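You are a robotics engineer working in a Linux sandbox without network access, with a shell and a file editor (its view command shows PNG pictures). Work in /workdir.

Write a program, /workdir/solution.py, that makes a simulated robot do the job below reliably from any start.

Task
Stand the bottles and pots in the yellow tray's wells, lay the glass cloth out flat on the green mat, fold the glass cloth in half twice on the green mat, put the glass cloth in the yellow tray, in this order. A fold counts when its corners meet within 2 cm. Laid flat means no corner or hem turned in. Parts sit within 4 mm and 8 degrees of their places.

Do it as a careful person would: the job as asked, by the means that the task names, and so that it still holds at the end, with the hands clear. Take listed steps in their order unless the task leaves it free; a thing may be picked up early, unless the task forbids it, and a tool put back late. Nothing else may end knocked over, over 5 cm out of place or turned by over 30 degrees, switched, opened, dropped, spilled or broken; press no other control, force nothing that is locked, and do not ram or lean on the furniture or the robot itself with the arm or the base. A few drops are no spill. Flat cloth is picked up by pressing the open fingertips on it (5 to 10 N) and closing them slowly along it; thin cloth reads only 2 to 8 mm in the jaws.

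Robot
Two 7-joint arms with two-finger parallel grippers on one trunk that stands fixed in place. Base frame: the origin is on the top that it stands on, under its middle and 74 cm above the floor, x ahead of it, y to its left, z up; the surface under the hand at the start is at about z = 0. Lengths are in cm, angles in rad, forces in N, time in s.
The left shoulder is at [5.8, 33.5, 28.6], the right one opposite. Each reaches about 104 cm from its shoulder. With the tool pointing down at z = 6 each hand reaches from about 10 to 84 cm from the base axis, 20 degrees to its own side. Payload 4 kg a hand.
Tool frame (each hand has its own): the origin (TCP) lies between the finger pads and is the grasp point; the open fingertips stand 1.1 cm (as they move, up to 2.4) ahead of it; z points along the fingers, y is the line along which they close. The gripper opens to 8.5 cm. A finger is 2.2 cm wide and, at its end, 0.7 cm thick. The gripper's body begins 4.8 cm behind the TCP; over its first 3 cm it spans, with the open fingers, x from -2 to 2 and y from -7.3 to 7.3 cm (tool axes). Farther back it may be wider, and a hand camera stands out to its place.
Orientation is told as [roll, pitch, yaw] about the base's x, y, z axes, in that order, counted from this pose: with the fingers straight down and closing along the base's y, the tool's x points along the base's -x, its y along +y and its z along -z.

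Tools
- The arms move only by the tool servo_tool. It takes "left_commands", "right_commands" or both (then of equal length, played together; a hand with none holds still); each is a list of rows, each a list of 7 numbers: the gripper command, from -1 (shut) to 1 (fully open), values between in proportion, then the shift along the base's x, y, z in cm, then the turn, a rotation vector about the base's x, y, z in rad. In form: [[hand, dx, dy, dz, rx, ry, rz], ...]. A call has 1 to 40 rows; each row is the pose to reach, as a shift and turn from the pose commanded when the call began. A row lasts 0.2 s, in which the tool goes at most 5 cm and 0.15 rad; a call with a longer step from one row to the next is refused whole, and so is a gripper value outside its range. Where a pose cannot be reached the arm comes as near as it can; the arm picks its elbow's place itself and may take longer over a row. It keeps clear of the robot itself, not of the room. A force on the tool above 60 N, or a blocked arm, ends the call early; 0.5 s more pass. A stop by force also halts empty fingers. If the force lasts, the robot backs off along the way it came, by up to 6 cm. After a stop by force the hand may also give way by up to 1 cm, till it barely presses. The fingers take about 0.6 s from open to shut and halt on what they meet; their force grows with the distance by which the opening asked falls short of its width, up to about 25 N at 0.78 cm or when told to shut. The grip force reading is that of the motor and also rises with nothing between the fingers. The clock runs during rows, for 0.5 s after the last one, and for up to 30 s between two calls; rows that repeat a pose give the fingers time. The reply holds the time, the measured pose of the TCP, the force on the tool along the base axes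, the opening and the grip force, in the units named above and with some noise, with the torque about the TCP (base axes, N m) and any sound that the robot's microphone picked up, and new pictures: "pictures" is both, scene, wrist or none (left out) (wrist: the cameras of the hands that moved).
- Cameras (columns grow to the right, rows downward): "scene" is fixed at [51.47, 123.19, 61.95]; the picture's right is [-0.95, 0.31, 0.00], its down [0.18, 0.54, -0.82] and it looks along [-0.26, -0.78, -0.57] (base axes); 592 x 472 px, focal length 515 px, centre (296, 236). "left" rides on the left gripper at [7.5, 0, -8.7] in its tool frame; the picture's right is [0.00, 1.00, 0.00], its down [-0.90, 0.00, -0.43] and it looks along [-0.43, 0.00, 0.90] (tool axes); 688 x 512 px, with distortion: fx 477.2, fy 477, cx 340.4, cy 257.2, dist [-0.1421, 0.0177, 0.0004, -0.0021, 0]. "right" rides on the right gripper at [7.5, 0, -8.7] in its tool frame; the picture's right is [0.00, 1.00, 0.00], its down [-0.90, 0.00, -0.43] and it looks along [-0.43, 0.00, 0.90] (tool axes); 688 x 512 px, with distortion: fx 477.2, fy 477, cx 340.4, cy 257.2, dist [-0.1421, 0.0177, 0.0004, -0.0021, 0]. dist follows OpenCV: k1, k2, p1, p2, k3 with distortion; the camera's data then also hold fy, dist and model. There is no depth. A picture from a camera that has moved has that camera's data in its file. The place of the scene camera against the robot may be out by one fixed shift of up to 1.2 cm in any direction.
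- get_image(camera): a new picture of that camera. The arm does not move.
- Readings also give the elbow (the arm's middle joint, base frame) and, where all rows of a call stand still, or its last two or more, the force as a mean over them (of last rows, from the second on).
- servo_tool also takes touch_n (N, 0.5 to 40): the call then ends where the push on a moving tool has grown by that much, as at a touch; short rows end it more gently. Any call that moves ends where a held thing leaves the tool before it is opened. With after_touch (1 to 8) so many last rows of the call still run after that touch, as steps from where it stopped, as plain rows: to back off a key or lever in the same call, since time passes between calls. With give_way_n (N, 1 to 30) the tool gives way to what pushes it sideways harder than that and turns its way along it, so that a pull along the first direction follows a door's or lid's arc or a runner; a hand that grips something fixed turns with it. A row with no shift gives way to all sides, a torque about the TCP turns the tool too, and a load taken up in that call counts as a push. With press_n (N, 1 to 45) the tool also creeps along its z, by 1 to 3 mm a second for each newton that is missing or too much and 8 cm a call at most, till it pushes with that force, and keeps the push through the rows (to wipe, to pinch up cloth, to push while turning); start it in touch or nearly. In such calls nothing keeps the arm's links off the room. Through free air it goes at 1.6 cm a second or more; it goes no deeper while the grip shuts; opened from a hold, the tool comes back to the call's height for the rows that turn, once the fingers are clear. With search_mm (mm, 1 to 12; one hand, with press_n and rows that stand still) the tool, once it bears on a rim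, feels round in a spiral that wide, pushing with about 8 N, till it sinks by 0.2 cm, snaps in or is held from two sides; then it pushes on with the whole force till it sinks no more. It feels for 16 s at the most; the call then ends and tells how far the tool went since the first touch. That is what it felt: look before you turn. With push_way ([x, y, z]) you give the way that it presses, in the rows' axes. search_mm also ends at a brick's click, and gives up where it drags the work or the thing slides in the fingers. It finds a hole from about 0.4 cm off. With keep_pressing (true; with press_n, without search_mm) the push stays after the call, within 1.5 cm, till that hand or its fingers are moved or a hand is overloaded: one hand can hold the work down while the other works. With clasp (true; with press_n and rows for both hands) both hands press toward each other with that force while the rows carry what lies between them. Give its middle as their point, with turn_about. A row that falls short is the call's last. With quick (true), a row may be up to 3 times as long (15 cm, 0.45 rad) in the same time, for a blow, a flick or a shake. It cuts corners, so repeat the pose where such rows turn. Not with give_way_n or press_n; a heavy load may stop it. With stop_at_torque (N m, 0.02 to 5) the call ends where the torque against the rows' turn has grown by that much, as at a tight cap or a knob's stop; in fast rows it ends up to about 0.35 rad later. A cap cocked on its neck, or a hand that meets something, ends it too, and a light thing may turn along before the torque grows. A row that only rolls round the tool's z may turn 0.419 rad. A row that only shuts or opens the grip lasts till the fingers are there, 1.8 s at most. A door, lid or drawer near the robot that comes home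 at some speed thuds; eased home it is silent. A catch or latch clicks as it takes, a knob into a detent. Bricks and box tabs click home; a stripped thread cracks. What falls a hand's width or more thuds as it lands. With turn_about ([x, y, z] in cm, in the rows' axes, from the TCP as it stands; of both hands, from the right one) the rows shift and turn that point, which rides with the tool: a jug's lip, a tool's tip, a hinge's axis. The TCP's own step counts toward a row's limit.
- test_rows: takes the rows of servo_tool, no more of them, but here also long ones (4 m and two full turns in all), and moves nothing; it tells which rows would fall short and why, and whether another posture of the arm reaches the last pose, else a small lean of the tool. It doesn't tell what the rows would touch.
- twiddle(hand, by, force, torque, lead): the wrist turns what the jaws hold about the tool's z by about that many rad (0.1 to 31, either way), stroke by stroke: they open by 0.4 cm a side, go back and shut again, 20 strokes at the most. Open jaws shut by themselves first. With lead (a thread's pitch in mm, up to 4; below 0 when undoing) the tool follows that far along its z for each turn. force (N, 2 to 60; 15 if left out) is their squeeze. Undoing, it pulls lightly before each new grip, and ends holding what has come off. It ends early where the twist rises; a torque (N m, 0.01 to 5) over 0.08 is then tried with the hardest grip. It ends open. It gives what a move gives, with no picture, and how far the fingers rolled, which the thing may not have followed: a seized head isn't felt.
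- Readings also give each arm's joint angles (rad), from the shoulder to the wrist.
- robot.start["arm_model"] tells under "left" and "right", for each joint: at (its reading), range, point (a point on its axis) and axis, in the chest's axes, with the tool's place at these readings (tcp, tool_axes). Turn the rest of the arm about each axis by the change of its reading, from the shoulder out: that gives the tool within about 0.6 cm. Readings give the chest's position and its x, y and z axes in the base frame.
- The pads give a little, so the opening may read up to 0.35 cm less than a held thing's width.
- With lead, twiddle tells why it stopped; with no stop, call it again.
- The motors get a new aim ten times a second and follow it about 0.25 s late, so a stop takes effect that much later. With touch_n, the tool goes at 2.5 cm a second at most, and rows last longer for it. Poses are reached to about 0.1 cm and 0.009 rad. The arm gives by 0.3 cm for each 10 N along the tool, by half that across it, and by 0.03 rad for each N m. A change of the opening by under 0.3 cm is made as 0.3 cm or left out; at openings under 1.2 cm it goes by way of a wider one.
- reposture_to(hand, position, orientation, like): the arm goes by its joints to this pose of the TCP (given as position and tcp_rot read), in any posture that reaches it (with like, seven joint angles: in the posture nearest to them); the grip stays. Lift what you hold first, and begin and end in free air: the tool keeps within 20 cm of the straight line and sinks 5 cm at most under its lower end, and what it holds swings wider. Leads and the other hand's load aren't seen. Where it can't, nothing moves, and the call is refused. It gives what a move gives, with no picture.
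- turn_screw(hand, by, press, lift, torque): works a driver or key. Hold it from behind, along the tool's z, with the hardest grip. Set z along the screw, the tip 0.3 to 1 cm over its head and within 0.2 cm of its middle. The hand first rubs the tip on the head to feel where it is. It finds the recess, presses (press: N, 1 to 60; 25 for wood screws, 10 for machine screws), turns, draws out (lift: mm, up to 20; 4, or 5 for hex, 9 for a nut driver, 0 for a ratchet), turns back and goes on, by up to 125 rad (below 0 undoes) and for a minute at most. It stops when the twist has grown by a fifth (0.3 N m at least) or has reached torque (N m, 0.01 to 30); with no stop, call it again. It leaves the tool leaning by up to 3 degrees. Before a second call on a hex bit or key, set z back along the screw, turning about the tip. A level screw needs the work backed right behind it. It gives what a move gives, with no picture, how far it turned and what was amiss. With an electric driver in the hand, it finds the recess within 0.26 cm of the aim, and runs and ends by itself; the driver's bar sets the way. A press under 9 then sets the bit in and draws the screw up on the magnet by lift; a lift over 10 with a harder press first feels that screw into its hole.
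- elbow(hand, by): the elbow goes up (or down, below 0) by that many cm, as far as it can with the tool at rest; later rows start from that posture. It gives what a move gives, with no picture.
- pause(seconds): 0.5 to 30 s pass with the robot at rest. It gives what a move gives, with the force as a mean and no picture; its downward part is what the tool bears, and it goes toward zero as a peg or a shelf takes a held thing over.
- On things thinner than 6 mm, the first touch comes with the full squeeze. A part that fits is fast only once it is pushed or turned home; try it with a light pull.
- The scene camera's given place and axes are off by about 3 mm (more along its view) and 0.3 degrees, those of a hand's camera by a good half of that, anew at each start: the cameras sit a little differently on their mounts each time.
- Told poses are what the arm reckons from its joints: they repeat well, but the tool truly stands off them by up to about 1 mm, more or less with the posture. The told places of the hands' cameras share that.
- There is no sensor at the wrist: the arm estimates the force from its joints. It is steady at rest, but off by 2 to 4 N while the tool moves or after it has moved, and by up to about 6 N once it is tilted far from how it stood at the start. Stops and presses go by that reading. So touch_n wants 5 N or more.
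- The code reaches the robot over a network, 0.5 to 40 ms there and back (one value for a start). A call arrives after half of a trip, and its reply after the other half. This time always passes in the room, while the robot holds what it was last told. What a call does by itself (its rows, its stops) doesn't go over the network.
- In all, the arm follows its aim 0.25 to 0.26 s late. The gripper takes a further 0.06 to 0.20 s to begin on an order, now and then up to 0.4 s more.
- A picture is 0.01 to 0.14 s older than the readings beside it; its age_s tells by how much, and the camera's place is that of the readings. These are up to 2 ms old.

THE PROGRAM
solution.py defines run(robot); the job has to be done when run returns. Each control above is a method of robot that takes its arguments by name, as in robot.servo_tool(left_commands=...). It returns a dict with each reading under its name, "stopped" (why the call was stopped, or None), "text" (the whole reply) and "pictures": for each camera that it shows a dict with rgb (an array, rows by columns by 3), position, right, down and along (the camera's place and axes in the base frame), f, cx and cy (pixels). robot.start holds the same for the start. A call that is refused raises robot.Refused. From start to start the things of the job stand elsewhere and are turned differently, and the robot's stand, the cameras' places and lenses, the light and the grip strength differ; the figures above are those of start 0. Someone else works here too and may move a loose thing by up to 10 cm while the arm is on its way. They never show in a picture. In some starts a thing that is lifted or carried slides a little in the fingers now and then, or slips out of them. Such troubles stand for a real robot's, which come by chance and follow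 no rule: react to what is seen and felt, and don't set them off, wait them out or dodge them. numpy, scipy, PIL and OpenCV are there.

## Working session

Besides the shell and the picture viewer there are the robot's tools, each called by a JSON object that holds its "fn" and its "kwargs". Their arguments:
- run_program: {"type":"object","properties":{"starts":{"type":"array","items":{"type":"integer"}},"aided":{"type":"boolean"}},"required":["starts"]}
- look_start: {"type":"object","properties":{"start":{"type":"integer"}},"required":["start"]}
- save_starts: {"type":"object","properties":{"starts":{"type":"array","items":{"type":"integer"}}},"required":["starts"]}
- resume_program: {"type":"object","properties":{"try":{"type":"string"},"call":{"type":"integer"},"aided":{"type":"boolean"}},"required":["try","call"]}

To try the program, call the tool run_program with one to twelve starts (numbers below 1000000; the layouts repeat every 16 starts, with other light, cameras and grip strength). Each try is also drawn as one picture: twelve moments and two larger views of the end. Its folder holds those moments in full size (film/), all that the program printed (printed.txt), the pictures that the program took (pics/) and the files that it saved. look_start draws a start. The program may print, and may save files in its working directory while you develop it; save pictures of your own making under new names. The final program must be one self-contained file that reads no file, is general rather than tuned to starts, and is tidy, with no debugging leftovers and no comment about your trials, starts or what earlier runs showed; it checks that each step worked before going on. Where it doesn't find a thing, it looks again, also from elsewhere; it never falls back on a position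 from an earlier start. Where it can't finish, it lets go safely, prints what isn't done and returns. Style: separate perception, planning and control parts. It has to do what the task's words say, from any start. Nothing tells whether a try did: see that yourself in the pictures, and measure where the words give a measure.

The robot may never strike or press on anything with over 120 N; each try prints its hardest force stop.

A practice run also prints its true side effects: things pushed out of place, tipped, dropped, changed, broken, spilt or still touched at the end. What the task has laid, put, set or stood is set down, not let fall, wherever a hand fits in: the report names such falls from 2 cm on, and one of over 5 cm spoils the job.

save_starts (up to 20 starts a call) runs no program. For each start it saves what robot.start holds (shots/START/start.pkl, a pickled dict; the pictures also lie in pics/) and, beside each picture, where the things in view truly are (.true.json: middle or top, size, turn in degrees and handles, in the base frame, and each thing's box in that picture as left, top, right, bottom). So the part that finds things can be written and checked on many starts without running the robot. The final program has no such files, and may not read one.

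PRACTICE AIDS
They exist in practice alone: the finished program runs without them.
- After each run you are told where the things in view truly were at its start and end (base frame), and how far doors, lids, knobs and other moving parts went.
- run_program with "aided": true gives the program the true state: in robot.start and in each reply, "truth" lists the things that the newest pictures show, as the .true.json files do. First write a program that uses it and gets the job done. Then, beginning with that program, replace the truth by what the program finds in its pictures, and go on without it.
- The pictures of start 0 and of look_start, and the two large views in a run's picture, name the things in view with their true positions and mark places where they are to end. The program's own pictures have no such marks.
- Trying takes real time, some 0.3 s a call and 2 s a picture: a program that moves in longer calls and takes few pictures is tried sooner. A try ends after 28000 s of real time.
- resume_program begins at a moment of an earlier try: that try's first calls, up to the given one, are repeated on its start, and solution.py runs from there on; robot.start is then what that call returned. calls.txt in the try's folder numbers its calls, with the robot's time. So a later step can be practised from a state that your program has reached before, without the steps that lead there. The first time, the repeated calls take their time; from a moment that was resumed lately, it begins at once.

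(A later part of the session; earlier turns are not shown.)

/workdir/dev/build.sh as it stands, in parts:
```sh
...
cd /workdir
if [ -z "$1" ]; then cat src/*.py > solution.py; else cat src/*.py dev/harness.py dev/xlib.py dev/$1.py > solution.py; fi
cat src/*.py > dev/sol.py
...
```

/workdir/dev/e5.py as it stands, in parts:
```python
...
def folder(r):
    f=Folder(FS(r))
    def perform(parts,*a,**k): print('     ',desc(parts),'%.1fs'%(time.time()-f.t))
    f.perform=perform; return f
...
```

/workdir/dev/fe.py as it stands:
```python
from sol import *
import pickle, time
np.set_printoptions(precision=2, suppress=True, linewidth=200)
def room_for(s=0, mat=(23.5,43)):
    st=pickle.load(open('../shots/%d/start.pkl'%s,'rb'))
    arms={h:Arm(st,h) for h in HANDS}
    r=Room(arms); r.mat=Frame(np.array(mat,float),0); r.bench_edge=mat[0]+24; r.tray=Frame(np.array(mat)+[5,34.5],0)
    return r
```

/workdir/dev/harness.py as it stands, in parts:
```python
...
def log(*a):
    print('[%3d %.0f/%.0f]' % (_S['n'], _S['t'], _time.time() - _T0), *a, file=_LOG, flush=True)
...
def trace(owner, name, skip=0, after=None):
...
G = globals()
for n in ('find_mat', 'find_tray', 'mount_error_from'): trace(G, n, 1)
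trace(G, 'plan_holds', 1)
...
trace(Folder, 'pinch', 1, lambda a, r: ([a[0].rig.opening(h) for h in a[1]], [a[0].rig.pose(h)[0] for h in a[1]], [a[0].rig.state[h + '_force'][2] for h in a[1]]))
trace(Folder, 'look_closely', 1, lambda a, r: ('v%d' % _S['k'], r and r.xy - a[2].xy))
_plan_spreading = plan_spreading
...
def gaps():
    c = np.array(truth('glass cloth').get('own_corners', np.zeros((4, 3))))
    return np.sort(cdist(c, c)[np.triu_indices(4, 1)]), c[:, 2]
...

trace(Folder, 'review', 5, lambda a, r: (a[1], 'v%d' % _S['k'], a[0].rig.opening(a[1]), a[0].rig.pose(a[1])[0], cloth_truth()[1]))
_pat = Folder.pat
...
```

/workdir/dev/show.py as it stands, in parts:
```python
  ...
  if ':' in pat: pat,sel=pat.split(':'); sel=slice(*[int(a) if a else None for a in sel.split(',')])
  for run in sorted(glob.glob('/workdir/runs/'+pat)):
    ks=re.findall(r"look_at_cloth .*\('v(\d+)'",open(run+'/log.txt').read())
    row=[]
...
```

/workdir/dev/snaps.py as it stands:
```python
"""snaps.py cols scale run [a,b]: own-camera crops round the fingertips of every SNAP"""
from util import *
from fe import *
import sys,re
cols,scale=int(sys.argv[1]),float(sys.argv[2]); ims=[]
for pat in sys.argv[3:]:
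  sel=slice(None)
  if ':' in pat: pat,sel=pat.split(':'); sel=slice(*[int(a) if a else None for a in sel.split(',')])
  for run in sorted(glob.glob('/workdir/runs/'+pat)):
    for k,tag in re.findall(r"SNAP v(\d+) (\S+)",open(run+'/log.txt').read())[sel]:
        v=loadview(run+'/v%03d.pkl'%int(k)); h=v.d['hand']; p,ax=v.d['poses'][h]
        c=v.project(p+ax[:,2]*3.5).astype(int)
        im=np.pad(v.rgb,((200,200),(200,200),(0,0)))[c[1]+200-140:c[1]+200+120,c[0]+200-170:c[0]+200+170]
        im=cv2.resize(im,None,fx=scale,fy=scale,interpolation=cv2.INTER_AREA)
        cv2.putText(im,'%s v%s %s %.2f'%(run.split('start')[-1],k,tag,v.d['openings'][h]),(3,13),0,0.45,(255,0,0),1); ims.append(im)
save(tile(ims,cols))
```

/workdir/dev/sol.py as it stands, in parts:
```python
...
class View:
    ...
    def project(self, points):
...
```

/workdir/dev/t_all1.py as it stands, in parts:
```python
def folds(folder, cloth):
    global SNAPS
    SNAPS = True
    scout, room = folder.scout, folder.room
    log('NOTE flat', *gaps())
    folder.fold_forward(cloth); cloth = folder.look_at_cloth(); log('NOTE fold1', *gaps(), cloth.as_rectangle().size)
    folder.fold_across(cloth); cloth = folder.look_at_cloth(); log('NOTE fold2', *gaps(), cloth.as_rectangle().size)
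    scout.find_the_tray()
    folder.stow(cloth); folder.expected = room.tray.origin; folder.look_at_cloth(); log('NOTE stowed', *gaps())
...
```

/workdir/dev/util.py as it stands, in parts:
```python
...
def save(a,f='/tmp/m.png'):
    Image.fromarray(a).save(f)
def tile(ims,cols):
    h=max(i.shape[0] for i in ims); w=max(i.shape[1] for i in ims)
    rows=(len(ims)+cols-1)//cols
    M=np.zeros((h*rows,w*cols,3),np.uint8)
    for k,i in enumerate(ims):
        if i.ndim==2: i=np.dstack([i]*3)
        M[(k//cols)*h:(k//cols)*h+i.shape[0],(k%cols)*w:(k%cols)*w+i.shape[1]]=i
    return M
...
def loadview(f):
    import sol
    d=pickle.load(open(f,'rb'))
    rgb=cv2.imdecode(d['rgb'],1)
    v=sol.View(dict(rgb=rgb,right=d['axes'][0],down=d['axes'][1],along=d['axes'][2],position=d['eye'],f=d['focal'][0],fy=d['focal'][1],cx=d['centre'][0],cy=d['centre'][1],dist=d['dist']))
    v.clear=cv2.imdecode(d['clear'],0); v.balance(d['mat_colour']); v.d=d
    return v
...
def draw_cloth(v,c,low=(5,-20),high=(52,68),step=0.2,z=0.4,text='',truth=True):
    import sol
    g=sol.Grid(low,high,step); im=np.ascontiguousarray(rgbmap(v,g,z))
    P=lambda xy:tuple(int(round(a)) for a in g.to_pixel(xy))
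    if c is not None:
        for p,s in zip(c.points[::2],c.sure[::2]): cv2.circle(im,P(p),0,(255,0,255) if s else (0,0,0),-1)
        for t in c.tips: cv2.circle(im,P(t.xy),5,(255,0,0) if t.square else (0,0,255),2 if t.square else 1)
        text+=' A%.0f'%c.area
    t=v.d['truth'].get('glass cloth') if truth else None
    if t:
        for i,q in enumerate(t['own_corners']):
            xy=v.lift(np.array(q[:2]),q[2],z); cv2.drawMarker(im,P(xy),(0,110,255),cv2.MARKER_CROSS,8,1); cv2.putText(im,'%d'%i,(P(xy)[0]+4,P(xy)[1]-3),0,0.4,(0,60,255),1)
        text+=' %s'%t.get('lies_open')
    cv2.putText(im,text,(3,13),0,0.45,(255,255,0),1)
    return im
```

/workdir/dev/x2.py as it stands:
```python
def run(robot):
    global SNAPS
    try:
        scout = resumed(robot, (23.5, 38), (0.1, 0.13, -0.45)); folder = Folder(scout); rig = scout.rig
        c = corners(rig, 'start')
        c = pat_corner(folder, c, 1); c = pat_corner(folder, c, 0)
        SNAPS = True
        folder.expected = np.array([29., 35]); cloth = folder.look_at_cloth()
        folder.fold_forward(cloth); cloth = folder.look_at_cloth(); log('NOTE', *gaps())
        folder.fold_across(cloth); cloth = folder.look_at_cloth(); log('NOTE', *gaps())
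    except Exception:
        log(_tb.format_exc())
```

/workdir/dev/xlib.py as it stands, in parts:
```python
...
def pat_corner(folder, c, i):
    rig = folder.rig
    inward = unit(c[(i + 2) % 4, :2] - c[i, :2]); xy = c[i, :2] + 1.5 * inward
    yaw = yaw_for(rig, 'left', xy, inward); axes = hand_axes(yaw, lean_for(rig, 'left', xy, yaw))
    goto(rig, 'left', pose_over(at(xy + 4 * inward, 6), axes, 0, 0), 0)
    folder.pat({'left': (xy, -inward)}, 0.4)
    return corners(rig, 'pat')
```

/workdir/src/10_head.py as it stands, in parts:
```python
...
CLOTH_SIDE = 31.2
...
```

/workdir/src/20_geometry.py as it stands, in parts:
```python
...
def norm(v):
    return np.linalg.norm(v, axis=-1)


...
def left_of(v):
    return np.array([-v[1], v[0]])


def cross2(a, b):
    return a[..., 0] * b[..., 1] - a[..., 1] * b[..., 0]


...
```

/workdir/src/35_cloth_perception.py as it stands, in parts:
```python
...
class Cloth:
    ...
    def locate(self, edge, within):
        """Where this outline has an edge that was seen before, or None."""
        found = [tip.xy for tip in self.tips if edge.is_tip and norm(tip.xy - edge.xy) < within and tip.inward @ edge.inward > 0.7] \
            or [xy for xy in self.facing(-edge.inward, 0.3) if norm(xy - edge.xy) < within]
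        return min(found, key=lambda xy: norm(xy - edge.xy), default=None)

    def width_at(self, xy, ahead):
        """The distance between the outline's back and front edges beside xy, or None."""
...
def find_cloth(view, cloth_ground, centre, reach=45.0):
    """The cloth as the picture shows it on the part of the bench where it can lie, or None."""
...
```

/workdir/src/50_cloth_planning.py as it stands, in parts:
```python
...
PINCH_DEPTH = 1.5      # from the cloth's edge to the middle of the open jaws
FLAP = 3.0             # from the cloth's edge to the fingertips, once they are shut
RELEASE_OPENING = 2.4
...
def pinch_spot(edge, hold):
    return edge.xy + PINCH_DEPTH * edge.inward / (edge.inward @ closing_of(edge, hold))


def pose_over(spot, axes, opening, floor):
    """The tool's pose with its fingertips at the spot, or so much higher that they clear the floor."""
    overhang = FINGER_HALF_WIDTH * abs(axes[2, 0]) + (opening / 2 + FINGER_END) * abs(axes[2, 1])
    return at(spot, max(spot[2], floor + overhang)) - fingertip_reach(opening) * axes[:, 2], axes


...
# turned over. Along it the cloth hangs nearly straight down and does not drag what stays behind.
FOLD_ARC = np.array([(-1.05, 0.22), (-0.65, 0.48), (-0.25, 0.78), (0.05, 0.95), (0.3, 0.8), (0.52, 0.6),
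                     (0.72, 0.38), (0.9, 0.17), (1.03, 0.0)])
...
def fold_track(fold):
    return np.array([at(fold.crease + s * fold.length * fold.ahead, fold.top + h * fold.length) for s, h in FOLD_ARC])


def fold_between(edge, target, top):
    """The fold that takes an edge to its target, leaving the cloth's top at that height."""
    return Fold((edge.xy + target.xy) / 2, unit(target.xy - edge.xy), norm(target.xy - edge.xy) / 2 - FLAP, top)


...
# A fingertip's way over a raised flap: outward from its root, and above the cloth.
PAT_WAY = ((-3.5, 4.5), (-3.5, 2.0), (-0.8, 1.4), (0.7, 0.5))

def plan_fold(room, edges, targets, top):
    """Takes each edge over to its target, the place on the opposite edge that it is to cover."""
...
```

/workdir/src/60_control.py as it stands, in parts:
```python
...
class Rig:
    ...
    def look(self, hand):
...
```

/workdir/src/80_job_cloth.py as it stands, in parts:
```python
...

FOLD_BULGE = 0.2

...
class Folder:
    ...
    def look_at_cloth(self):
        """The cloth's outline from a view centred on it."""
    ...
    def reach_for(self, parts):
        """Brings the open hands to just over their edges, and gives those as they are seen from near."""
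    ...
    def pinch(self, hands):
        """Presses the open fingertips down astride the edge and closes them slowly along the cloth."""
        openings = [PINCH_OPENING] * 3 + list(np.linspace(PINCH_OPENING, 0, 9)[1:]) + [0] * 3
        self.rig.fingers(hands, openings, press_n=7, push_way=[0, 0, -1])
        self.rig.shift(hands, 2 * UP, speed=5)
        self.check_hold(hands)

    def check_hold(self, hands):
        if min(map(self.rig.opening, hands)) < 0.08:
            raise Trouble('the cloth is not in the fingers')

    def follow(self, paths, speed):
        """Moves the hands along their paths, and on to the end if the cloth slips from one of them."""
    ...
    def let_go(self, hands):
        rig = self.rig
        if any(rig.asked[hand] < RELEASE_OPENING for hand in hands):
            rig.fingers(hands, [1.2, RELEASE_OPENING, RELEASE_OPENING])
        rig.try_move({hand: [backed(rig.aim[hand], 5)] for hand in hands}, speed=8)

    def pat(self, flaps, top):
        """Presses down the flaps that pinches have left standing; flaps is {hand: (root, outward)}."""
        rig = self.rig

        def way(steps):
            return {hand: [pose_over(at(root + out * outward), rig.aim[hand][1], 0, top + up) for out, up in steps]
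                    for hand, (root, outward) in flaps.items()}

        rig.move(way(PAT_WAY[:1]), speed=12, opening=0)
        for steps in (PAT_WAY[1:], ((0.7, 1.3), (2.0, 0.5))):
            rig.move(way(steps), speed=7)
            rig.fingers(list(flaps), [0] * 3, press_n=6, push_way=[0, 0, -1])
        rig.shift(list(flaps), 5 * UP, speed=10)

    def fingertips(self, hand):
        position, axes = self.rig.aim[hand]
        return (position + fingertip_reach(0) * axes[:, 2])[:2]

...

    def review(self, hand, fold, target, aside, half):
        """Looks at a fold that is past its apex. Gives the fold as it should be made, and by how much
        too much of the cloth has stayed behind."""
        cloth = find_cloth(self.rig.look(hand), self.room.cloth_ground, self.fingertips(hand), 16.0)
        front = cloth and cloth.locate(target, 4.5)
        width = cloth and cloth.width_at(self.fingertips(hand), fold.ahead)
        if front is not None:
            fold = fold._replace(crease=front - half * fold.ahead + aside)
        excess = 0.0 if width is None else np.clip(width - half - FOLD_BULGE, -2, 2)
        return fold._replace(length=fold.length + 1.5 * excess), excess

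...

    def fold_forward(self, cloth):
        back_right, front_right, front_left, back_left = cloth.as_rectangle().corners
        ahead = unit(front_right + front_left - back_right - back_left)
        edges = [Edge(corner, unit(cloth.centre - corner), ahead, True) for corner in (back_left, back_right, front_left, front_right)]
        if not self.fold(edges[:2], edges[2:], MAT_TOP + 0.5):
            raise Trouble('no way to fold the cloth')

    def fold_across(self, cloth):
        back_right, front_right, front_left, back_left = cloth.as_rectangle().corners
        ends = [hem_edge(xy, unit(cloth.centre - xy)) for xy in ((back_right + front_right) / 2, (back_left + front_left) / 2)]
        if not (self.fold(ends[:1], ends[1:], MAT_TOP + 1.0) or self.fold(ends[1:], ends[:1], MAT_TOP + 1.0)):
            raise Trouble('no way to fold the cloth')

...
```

```bash
cd /workdir/dev; cat > fl.py <<'EOF'
"""fl.py run: compact fold log"""
import sys,re,glob
for run in sorted(glob.glob('/workdir/runs/'+sys.argv[1])):
  on='-a' in sys.argv; print(run.split('/')[-1])
  for l in open(run+'/log.txt'):
    on=on or 'NOTE flat' in l or ('BEGUN' in l and '[  0' in l)
    if not on or 'look_closely' in l or 'PICKUP' in l or 'find_tray' in l: continue
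    l=re.sub(r'array\(|\)(?=[,\)])|^\[\s*|/\d+\]','',l.rstrip()); l=re.sub(r'\s+',' ',l); l=l.replace('], [',' | ').replace(', ',',').replace('[','').replace(']','')
    print(' ',l[:210])
EOF
python3 fl.py '019*'; cat > pv.py <<'EOF'
"""pv.py cols scale run k... : whole pictures with true corners"""
from util import *
from fe import *
import sys
ims=[]
for a in sys.argv[3:]:
    if not a.isdigit(): run=a; continue
    k=int(a); v=loadview('../runs/%s/v%03d.pkl'%(run,k)); im=v.rgb.copy()
    C=v.d['truth'].get('glass cloth',{}).get('own_corners',[])
    for i,q in enumerate(C):
        p=tuple(int(a) for a in v.project(np.array(q))); cv2.drawMarker(im,p,(255,0,0),cv2.MARKER_CROSS,10,1); cv2.putText(im,str(i),p,0,0.5,(255,0,0),1)
    if v.eye[2]>40 and len(C):
        c=v.project(np.array(v.d['truth']['glass cloth'].get('centre',np.mean(C,0)))).astype(int); im=np.pad(im,((200,200),(200,200),(0,0)))[c[1]+200-128:c[1]+200+128,c[0]+200-172:c[0]+200+172]; im=cv2.resize(im,None,fx=2,fy=2)
    im=cv2.resize(im,None,fx=float(sys.argv[2]),fy=float(sys.argv[2]),interpolation=cv2.INTER_AREA); cv2.putText(im,'%s v%d'%(run.split('start')[-1],k),(3,13),0,0.45,(255,0,0),1); ims.append(im)
save(tile(ims,int(sys.argv[1])))
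EOF
```

```text
019_start5
  0 313 BEGUN
  1 313 SNAP v1 start 8.51 (15.6,51.3,2.1) (45.2,48.6,2.2) (43.1,17.8,0.4) (12.7,22.4,0.4)
  11 327 SNAP v2 pat 0.0 (15.6,51.3,2.1) (46.1,49.3,1.1) (43.1,17.8,0.4) (12.7,22.4,0.4)
  22 342 SNAP v3 pat 0.0 (15.2,51.9,1.3) (46.1,49.3,1.1) (43.1,17.8,0.4) (12.7,22.4,0.4)
  27 349 look_at_cloth () -> cloth ('v4',995,2,'(F(29.03 35.43 -0.108,31.64 31.5 ,0.77,1.11)',(1.0,15.2,51.9,1.3 | 46.1,49.3,1.1 | 43.1,17.8,0.4 | 12.7,22.4,0.4)
  37 381 pinch ((left,right) -> None (0.19,0.26 | 16.09,50.51,4.77 | 14.63,22.2 ,4.54) | -1.4,-1.0)
  39 386 review (15.60) -> ((27.59 46.88 |  0.99 -0.11,11.40,0.80,-0.94) ('left','v7',0.19,35.83,47.82,10.77 | 35.2,47.0,9.0 | 43.4,48.0,1.1 | 39.0,16.8,0.4 | 32.4,19.5,8.6)
  40 386 review (15.60) -> ((23.75 22.5  |  0.99 -0.11,9.97,0.80,-1.90) ('right','v8',0.26,32.45,20.46,10.78 | 35.2,47.0,9.1 | 43.4,48.0,1.1 | 39.0,16.8,0.4 | 32.5,19.5,8.6)
  42 389 review (15.60) -> ((27.66 46.88 |  0.99 -0.11,11.34,0.80,-0.04) ('left','v9',0.19,33.69,46.14,9.93 | 33.1,45.3,8.2 | 43.4,48.0,1.1 | 39.0,16.8,0.4 | 28.7,20.3,6.9)
  43 389 review (15.60) -> ((23.46 20.57 |  0.99 -0.11,9.88,0.80,-0.06) ('right','v10',0.26,28.7 ,21.27,9.01 | 33.1,45.3,8.2 | 43.4,48.0,1.1 | 39.0,16.8,0.4 | 28.7,20.2,6.8)
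  45 392 SNAP v11 held-l 0.16 40.47 44.55 4.  (0.51,39.1,44.5,2.5 | 44.3,47.5,1.3 | 38.9,16.8,0.4 | 33.6,17.7,2.2)
  46 392 SNAP v12 held-r 0.26 34.8 18.48 4.08 (0.51,39.1,44.5,2.5 | 44.3,47.5,1.3 | 38.9,16.8,0.4 | 33.6,17.7,2.2)
  49 396 SNAP v13 risen-l 2.37 43. 42.44 7.77 (0.5,37.4,45.4,2.6 | 44.4,47.2,1.2 | 38.8,16.6,0.4 | 32.9,17.4,1.3)
  50 396 SNAP v14 risen-r 2.43 37.3 16.41 7.87 (0.5,37.4,45.4,2.6 | 44.4,47.2,1.2 | 38.8,16.6,0.4 | 32.9,17.4,1.3)
  57 404 SNAP v15 patted-l 0.0 42.41 44.43 7.89 (0.5,37.4,45.5,2.6 | 44.3,47.2,1.2 | 38.8,16.5,0.4 | 33.2,17.3,1.4)
  58 404 SNAP v16 patted-r 0.0 36.76 18.29 8.02 (0.5,37.4,45.5,2.6 | 44.3,47.2,1.2 | 38.8,16.5,0.4 | 33.2,17.3,1.4)
  66 417 look_at_cloth () -> cloth ('v17',498,4,'(F(33.85 33.36 -0.200,15.75 31.97,0.94,0.99)',(0.5,37.4,45.5,2.6 | 44.3,47.2,1.2 | 38.8,16.5,0.4 | 33.2,17.3,1.4)
  66 417 NOTE  5.74 7.24 28.54 29.12 31.2 31.89 2.6 1.2 0.4 1.4
  73 436 pinch ((left) -> None (0.19 | 31. ,19.16,4.69) | -0.7)
  75 440 review (15.60) -> ((33.2 31.49 | 0.2 0.98,15.99,1.30,2.00) ('left','v19',0.19,35.17,38.76,11.39 | 36.7,43.4,2.6 | 43.6,45.3,1.2 | 43.9,28.3,0.4 | 37.6,38.3,5.0)
  77 444 review (15.60) -> ((33.39 31.62 | 0.2 0.98,18.99,1.30,2.00) ('left','v20',0.19,35.18,39.85,13.18 | 36.8,43.3,2.6 | 43.6,45.1,1.2 | 44.0,32.3,0.4 | 37.5,39.7,6.7)
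  79 449 review (15.60) -> ((33.05 31.3  | 0.2 0.98,21.99,1.30,2.00) ('left','v21',0.19,35.65,41.54,14.98 | 36.5,43.1,2.5 | 43.7,44.0,1.2 | 39.8,35.7,0.5 | 38.1,42.5,8.9)
  81 453 SNAP v22 held-l 0.19 37.47 54.83 4.41 (0.25,36.7,46.0,1.7 | 43.7,45.7,1.2 | 41.0,39.1,0.9 | 39.5,51.2,0.4)
  84 456 SNAP v23 risen-l 2.4 37.2 57.78 8.58 (0.26,36.7,46.1,1.8 | 43.7,45.7,1.2 | 41.1,39.1,0.5 | 39.5,51.5,0.4)
  91 464 SNAP v24 patted-l 0.0 37.85 56.81 8.57 (0.26,36.7,46.1,1.8 | 43.7,45.7,1.2 | 41.2,39.0,0.6 | 39.6,51.6,0.4)
  96 470 look_at_cloth () -> cloth ('v25',254,2,'(F(36.7 43.64 -0.574,15.73 17.8 ,4.17,4.71)',(0.26,36.7,46.1,1.8 | 43.7,45.7,1.2 | 41.2,39.0,0.6 | 39.6,51.6,0.4)
  96 470 NOTE  6.37 7.04 7.18 7.23 8.49 12.7  1.8 1.2 0.6 0.4
```

```bash
cd /workdir/dev; python3 pv.py 4 0.55 019_start5 7 8 9 10 11 12 13 14 15 16 17 19
```

```text
(no output)
```

View /tmp/m.png

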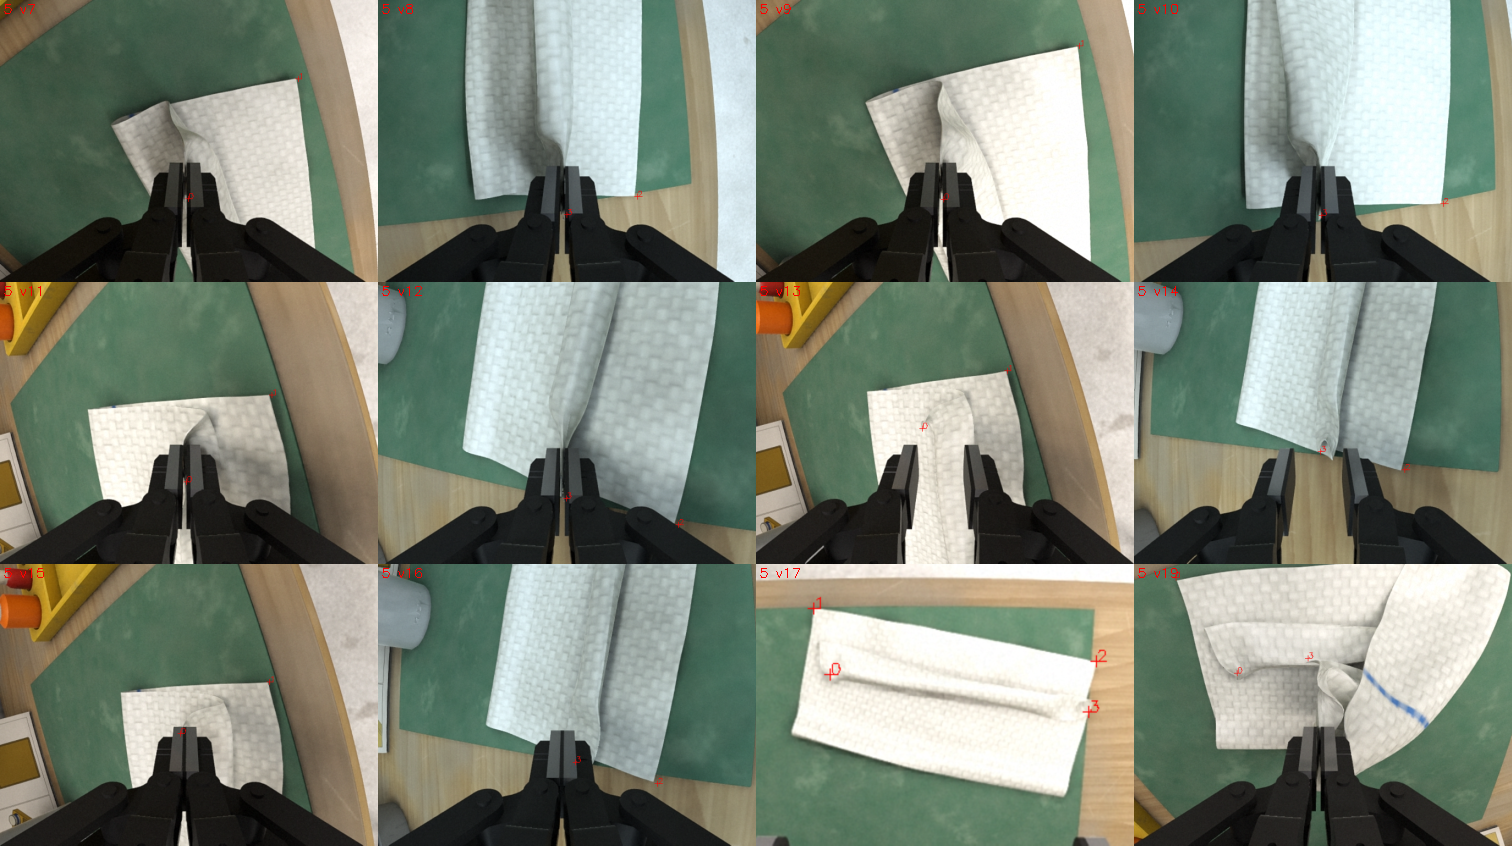

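```bash
cd /workdir; cat > dev/ed.py <<'EOF'
def sub(f,a,b):
    s=open(f).read(); assert s.count(a)>=1,(f,a); open(f,'w').write(s.replace(a,b,1))
def cut(f,a,b,new):
    s=open(f).read(); i=s.index(a); j=s.index(b,i) if b else len(s); open(f,'w').write(s[:i]+new+s[j:])
HD,GE,PE,CP,PL,P,CT,JC,J,H,X=['/workdir/'+f for f in ('src/10_head.py','src/20_geometry.py','src/30_perception.py','src/35_cloth_perception.py','src/40_planning.py','src/50_cloth_planning.py','src/60_control.py','src/70_job_containers.py','src/80_job_cloth.py','dev/harness.py','dev/xlib.py')]
EOF
cd dev; python3 - <<'EOF'
from ed import *
sub(P,'FLAP = 3.0 ','FLAP = 2.2 ')
cut(P,'FOLD_ARC =','Fold =','''FOLD_ARC = np.array([(-0.92, 0.17), (-0.62, 0.43), (-0.34, 0.7), (-0.06, 0.93), (0.2, 0.8), (0.45, 0.56),
                     (0.62, 0.4), (0.84, 0.18), (1.03, 0.0)])
BEFORE_APEX, PAST_APEX = 2, 6

''')
cut(J,'    def review(','    def fold_forward(','''    def review(self, hand, fold, target, aside):
        """Looks at a fold that is past its apex. Gives the fold as it should go on, and by how much
        more than half of the cloth has stayed behind."""
        cloth = find_cloth(self.rig.look(hand), self.room.cloth_ground, self.fingertips(hand), 16.0)
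        corner = cloth and target.is_tip and cloth.locate(target, 4.5)
        width = cloth and cloth.width_at(self.fingertips(hand), fold.ahead)
        excess = 0.0 if width is None else np.clip(width - FOLDED_WIDTH, -2, 2.5)
        sideways = cross2(fold.ahead, corner - fold.crease) + aside if np.ndim(corner) else 0.0
        return fold._replace(crease=fold.crease + 2 * excess * fold.ahead + sideways * left_of(fold.ahead)), excess

    def fold(self, edges, targets, top):
        """Turns the edges over on their targets. Tells whether the arms had a way to do it."""
        plan = plan_fold(self.room, edges, targets, top)
        if plan is None:
            return False
        parts, targets = plan
        hands, folds, aside = list(parts), {}, {}
        for hand, edge in self.reach_for(parts).items():
            fold, spot = fold_between(edge, targets[hand], top), pinch_spot(edge, parts[hand].hold)
            aside[hand] = cross2(fold.ahead, spot - edge.xy)
            folds[hand] = fold._replace(crease=spot + fold.length * fold.ahead)

        def stretch(start, end):
            return {hand: [pose_over(spot, pose[1], RELEASE_OPENING, top)
                           for spot, pose in zip(fold_track(folds[hand]), parts[hand].poses)][start:end] for hand in hands}

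        try:
            self.pinch(hands)
            self.expected = np.mean([fold.crease + CLOTH_SIDE / 4 * fold.ahead for fold in folds.values()], 0)
            start, end = 0, PAST_APEX
            for _ in range(4):
                self.follow(stretch(start, end), 9)
                self.check_hold(hands)
                excess = {}
                for hand in hands:
                    folds[hand], excess[hand] = self.review(hand, folds[hand], targets[hand], aside[hand])
                start, end = (BEFORE_APEX, PAST_APEX) if min(excess.values()) < -0.5 else (PAST_APEX, PAST_APEX + 1)
                if max(map(abs, excess.values())) < 0.35:
                    break
            self.follow(stretch(start, None), 6)
            flaps = {hand: (self.fingertips(hand), folds[hand].ahead) for hand in hands}
        finally:
            self.let_go(hands)
        self.pat(flaps, top)
        return True

''')
sub(J,'FOLD_BULGE = 0.2','FOLDED_WIDTH = 15.4')
sub(P,'norm(target.xy - edge.xy) / 2 - FLAP, top)','CLOTH_SIDE / 2 - FLAP, top)')
sub(P,'PAT_WAY = ((-3.5, 4.5), (-3.5, 2.0), (-0.8, 1.4), (0.7, 0.5))','PAT_WAY = ((-4.0, 4.5), (-4.0, 2.0), (-1.5, 1.4), (-0.5, 0.5))')
sub(J,'((0.7, 1.3), (2.0, 0.5))','((-0.5, 1.3), (0.7, 0.5))')
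sub(H,"trace(Folder, 'review', 5,","trace(Folder, 'review', 5,")
sub('x2.py',"        folder.fold_across(cloth); cloth = folder.look_at_cloth(); log('NOTE', *gaps())\n","")
sub(X,'xy = c[i, :2] + 1.5 * inward','xy = c[i, :2] + 0.2 * inward')
EOF
cd ..; dev/build.sh x2
```

```text
unused: ['begin', 'far_pickups', 'fold_across', 'hem_pickups', 'is_flat', 'spread', 'stow', 'tip_pickups', 'tips_of']
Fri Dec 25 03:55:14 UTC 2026
```

{"fn": "resume_program", "kwargs": {"try": "014_start5", "call": 159, "aided": true}}

```text
start 5: the program ran to its end; ended at 385 s after 45 calls; force stops 0; side effects: none; picture: runs/020_start5/film.png
truly, at the start (base frame, cm): resin bottle middle [16.9, 12.1, 4.1], turned 111.0 degrees; hardener bottle middle [8.8, 62.7, 3.3], turned -131.0 degrees; pigment pot middle [7.8, 10.8, 2.1], turned -74.0 degrees; gel coat pot middle [6.8, 78.8, 2.4], turned 139.0 degrees; glass cloth middle [30.2, 3.5, 1.7], its own corners [[26.4, 1.2, 2.8], [26.2, 9.3, 1.5], [26.7, 8.5, 1.8], [39.9, -8.0, 0.1]], 28% lying open; green mat top [23.5, 38.0, 0.3], turned -90.0 degrees; yellow tray top [32.1, 72.5, 0.4], turned -90.0 degrees; shackle pack middle [28.5, -20.0, 0.8], turned 5.0 degrees; yellow tray middle [28.5, 72.5, 1.2], turned 90.0 degrees; brown mailer right inner wall middle [32.0, -31.6, 0.2], turned to 0.0 degrees (shut 90.0, open 0.0)
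truly, at the end (base frame, cm): resin bottle middle [17.6, 65.0, 4.5], turned -115.0 degrees; hardener bottle middle [17.7, 69.9, 3.7], turned -116.0 degrees; pigment pot middle [17.7, 74.4, 2.5], turned 24.0 degrees; gel coat pot middle [17.7, 80.1, 2.8], turned 124.0 degrees; glass cloth middle [27.5, 35.7, 0.4], its own corners [[15.5, 53.0, 1.7], [45.3, 48.6, 0.8], [40.6, 17.5, 0.4], [11.1, 23.7, 1.3]], 99% lying open; green mat top [23.5, 38.0, 0.3], turned -90.0 degrees; yellow tray top [32.1, 72.6, 0.4], turned -91.0 degrees; yellow tray middle [28.5, 72.7, 1.2], turned 89.0 degrees; repair kit leaflet middle [-11.1, 34.0, 13.3], turned 89.0 degrees; shackle pack middle [28.5, -20.0, 0.8], turned 5.0 degrees
truly, parts that move: brown mailer right inner wall turns from 90 (shut) to 0 (open) degrees: 0 at the start, 0 to 0 on the way, 0 at the end; brown mailer right wall top turns from 90 (shut) to 0 (open) degrees: 0 at the start, 0 to 0 on the way, 0 at the end; brown mailer right front ear turns from 90 (shut) to 0 (open) degrees: -0 at the start, -0 to -0 on the way, -0 at the end; brown mailer right outer wall turns from 90 (shut) to 0 (open) degrees: -0 at the start, -0 to -0 on the way, -0 at the end; brown mailer right back ear turns from 90 (shut) to 0 (open) degrees: 0 at the start, 0 to 0 on the way, 0 at the end; brown mailer front wall turns from 90 (shut) to 0 (open) degrees: 0 at the start, 0 to 0 on the way, 0 at the end; brown mailer right lid wing turns from 90 (shut) to 0 (open) degrees: 0 at the start, 0 to 0 on the way, 0 at the end; brown mailer back wall turns from 90 (shut) to 0 (open) degrees: -0 at the start, -0 to -0 on the way, -0 at the end
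```

```bash
cd /workdir/dev; python3 fl.py '020*' | head -24; grep closely ../runs/020_start5/log.txt | cut -c1-200;  python3 snaps.py 6 0.7 '020_*:3,9'
```

```text
020_start5
  0 313 BEGUN
  1 313 SNAP v1 start 8.51 (15.6,51.3,2.1) (45.2,48.6,2.2) (43.1,17.8,0.4) (12.7,22.4,0.4)
  11 327 SNAP v2 pat 0.0 (16.3,52.4,1.6) (47.1,48.8,0.4) (43.1,17.7,0.4) (12.6,22.6,0.4)
  22 341 SNAP v3 pat 0.0 (16.1,52.7,1.2) (47.1,48.8,0.4) (43.1,17.7,0.4) (12.6,22.6,0.4)
  27 349 look_at_cloth () -> cloth ('v4',1002,2,'(F(29.38 35.6  -0.135,31.66 31.7 ,0.62,0.96)',(1.0,16.1,52.7,1.2 | 47.1,48.8,0.4 | 43.1,17.7,0.4 | 12.6,22.6,0.4)
  39 381 pinch TROUBLE the cloth is not in the fingers
  40 381 SNAP v7 held-l 0.16 17.32 51.77 4.7  (0.98,17.4,52.1,2.5 | 45.3,48.6,0.8 | 40.6,17.5,0.4 | 11.1,23.7,1.3)
  41 381 SNAP v8 held-r 0.0 14.07 23.01 4.46 (0.98,17.4,52.1,2.5 | 45.3,48.6,0.8 | 40.6,17.5,0.4 | 11.1,23.7,1.3)
  44 385 SNAP v9 risen-l 2.37 17.5 53. 9.58 (0.99,15.5,53.0,1.7 | 45.3,48.6,0.8 | 40.6,17.5,0.4 | 11.1,23.7,1.3)
  45 385 SNAP v10 risen-r 2.4 13.79 20.9 8.94 (0.99,15.5,53.0,1.7 | 45.3,48.6,0.8 | 40.6,17.5,0.4 | 11.1,23.7,1.3)
  45 385 Traceback (most recent call last):
   File "solution.py",line 1908,in run
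   folder.fold_forward(cloth); cloth = folder.look_at_cloth(); log('NOTE',*gaps()
   ~~~~~~~~~~~~~~~~~~~^^^^^^^
   File "solution.py",line 1720,in fold_forward
   if not self.fold(edges:2,edges2:,MAT_TOP + 0.5):
   ~~~~~~~~~^^^^^^^^^^^^^^^^^^^^^^^^^^^^^^^^^^^^^
   File "solution.py",line 1697,in fold
   self.pinch(hands)
   ~~~~~~~~~~^^^^^^^
   File "solution.py",line 1785,in g
   r = f(*a,**k)
   File "solution.py",line 1607,in pinch
[ 34 368/84] look_closely (left, ([15.82 53.43], [ 0.6 -0.8], [ 0.99 -0.13], True), 2.20) -> ([15.97 52.94], [ 0.6 -0.8], [ 0.99 -0.13], True) ('v5', array([ 0.14, -0.49]))
[ 35 368/86] look_closely (right, ([11.56 22.02], [0.8  0.61], [ 0.99 -0.13], True), 2.20) -> ([12.4  22.71], [0.8  0.61], [ 0.99 -0.13], True) ('v6', array([0.85, 0.69]))
```

View /tmp/m.png

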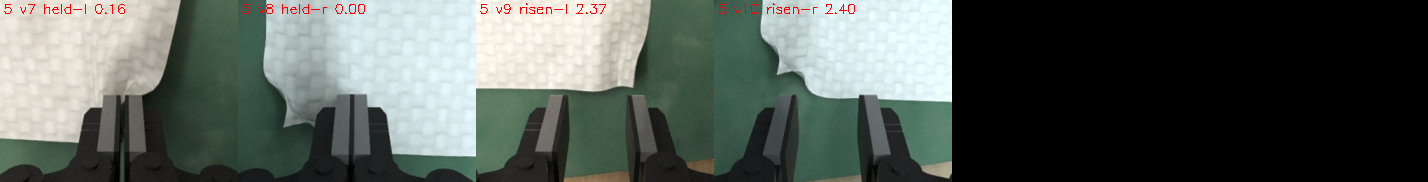

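```bash
cd /workdir; wc -l src/* dev/*.py; cat src/10_head.py src/20_geometry.py
```

```text
    71 src/10_head.py
   114 src/20_geometry.py
   298 src/30_perception.py
   110 src/35_cloth_perception.py
   308 src/40_planning.py
   285 src/50_cloth_planning.py
   144 src/60_control.py
   211 src/70_job_containers.py
   194 src/80_job_cloth.py
   145 dev/base0.py
   125 dev/cloth0.py
    24 dev/e1.py
    39 dev/e2.py
    33 dev/e3.py
    17 dev/e4.py
    31 dev/e5.py
    13 dev/e6.py
     5 dev/ed.py
    26 dev/ev_stand.py
    16 dev/fake.py
     8 dev/fe.py
     9 dev/fl.py
   140 dev/harness.py
    70 dev/kin0.py
    18 dev/lg.py
    14 dev/mont.py
    15 dev/pv.py
    18 dev/show.py
    16 dev/snaps.py
  1735 dev/sol.py
    35 dev/t_all1.py
    22 dev/t_bottles.py
    54 dev/t_lay1.py
    46 dev/t_pin1.py
    38 dev/t_pin2.py
    48 dev/util.py
    51 dev/view0.py
    46 dev/x0.py
    23 dev/x1.py
    11 dev/x2.py
    24 dev/xlib.py
  4650 total
"""Packs the hull repair kit.

The bottles and pots go into the yellow tray's wells; the glass cloth is spread on the green mat,
folded in half twice and laid in the tray.

Parts: the kit's measures, geometry, perception, planning, control, and the job that joins them.
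Lengths are in cm, angles in rad, places in the robot's base frame. A pose is (position, axes).
"""
from collections import namedtuple
from dataclasses import dataclass
from itertools import product

import cv2
import numpy as np
from scipy.ndimage import gaussian_filter1d
from scipy.optimize import least_squares
from scipy.spatial.distance import cdist
from scipy.spatial.transform import Rotation

# ======================================================================================
# The kit and the hands
# ======================================================================================

HANDS = ('left', 'right')
OPEN = 8.5
FINGER_HALF_WIDTH = 1.1
FINGER_END = 0.7
CAMERA_MOUNT = np.array([7.5, 0.0, -8.7])
CAMERA_PITCH = np.arctan2(0.43, 0.903)

MAT_SIDE = 41.6
MAT_TOP = 0.3
CLOTH_SIDE = 31.2

# The instruction board leans back behind the mat.
BOARD_WIDTH, BOARD_HEIGHT, BOARD_SLOPE = 42.0, 26.5, 0.94

# The tray's own x runs from its wells toward its recess.
TRAY_SIZE = np.array([28.8, 21.6])
TRAY_TOP = 2.4
TRAY_FLOOR = 0.4
RECESS_AT = np.array([3.6, 0.0])
RECESS_SIDE = 19.6


@dataclass(frozen=True)
class Container:
    name: str
    radius: float        # of the body
    shoulder: float      # height at which the body ends
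    cap_radius: float
    height: float
    grip_height: float   # where the pads take it
    grip_width: float
    hue: tuple           # log(red / green) and log(blue / green) of the body, less those of white
    well_at: tuple       # in the tray's own frame
    well_radius: float


CONTAINERS = (
    Container('resin bottle', 2.1, 6.0, 1.3, 8.2, 4.4, 4.2, (0.74, -1.13), (-10.8, -7.9), 2.25),
    Container('hardener bottle', 1.3, 4.8, 0.9, 6.5, 3.6, 2.6, (1.38, -0.32), (-10.8, -3.0), 1.45),
    Container('pigment pot', 1.6, 3.1, 1.7, 4.1, 3.6, 3.4, (0.52, 0.8), (-10.8, 1.5), 1.75),
    Container('gel coat pot', 2.5, 3.6, 2.6, 4.7, 3.9, 5.2, (-0.45, 0.68), (-10.8, 7.3), 2.65),
)


class Trouble(Exception):
    """A step did not work out; the caller looks again and tries anew."""


# ======================================================================================
# Geometry
# ======================================================================================

X, Y, UP = np.eye(3)
FINGERS_DOWN = np.diag([-1.0, 1.0, -1.0])


def norm(v):
    return np.linalg.norm(v, axis=-1)


def unit(v):
    v = np.asarray(v, float)
    return v / (np.linalg.norm(v) + 1e-12)


def wrap(angle):
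    return (angle + np.pi) % (2 * np.pi) - np.pi


def heading(v):
    return np.arctan2(v[1], v[0])


def direction(angle):
    return np.array([np.cos(angle), np.sin(angle)])


def left_of(v):
    return np.array([-v[1], v[0]])


def cross2(a, b):
    return a[..., 0] * b[..., 1] - a[..., 1] * b[..., 0]


def at(xy, z=0.0):
    return np.array([xy[0], xy[1], z], float)


def turn(axis, angle):
    return Rotation.from_rotvec(unit(axis) * angle).as_matrix()


def turn_between(start, end):
    return Rotation.from_matrix(end @ start.T).as_rotvec()


def nearest_rotation(matrix):
    u, _, vt = np.linalg.svd(matrix)
    return u @ vt


def hand_axes(yaw, lean=0.0):
    """Fingers down, closing across the heading yaw. The camera is on the side opposite to that
    heading; a positive lean swings the fingertips toward the camera's side."""
    return turn(UP, yaw) @ turn(Y, lean) @ FINGERS_DOWN


def fingertip_reach(opening):
    """How far the fingertips stand ahead of the TCP."""
    return 2.4 - 1.3 * (max(opening - 0.9, 0.0) / 7.6) ** 2


def camera_over(xy, height, yaw, slant):
    """The tool's pose from which its camera sees xy in mid picture, slant away from the vertical."""
    axes = hand_axes(yaw, CAMERA_PITCH - slant)
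    eye = at(xy - direction(yaw) * height * np.tan(slant), height)
    return eye - axes @ CAMERA_MOUNT, axes


@dataclass
class Frame:
    """A place and a heading on the bench."""
    origin: np.ndarray
    yaw: float

    @property
    def axes(self):
        return np.array([direction(self.yaw), left_of(direction(self.yaw))])

    def to_base(self, local):
        return self.origin + np.asarray(local, float) @ self.axes

    def to_local(self, xy):
        return (np.asarray(xy, float)[..., :2] - self.origin) @ self.axes.T


def box_distance(local, half):
    """Signed distance from a box with the given half sizes."""
    d = np.abs(local) - half
    return norm(np.maximum(d, 0)) + np.minimum(d.max(-1), 0)


def segment_distance(points, a, b):
    a, b = np.asarray(a, float), np.asarray(b, float)
    t = np.clip((points - a) @ (b - a) / ((b - a) @ (b - a) + 1e-12), 0, 1)
    return norm(points - a - t[..., None] * (b - a))


def fit_line(points):
    """A point on the best line, its direction from first to last point, and the worst misfit."""
    centre = points.mean(0)
    along = np.linalg.svd(points - centre, full_matrices=False)[2][0]
    if along @ (points[-1] - points[0]) < 0:
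        along = -along
    return centre, along, np.abs(cross2(points - centre, along)).max()


def lines_meet(p, d, q, e):
    return p + d * cross2(q - p, e) / (cross2(d, e) + 1e-9)
```

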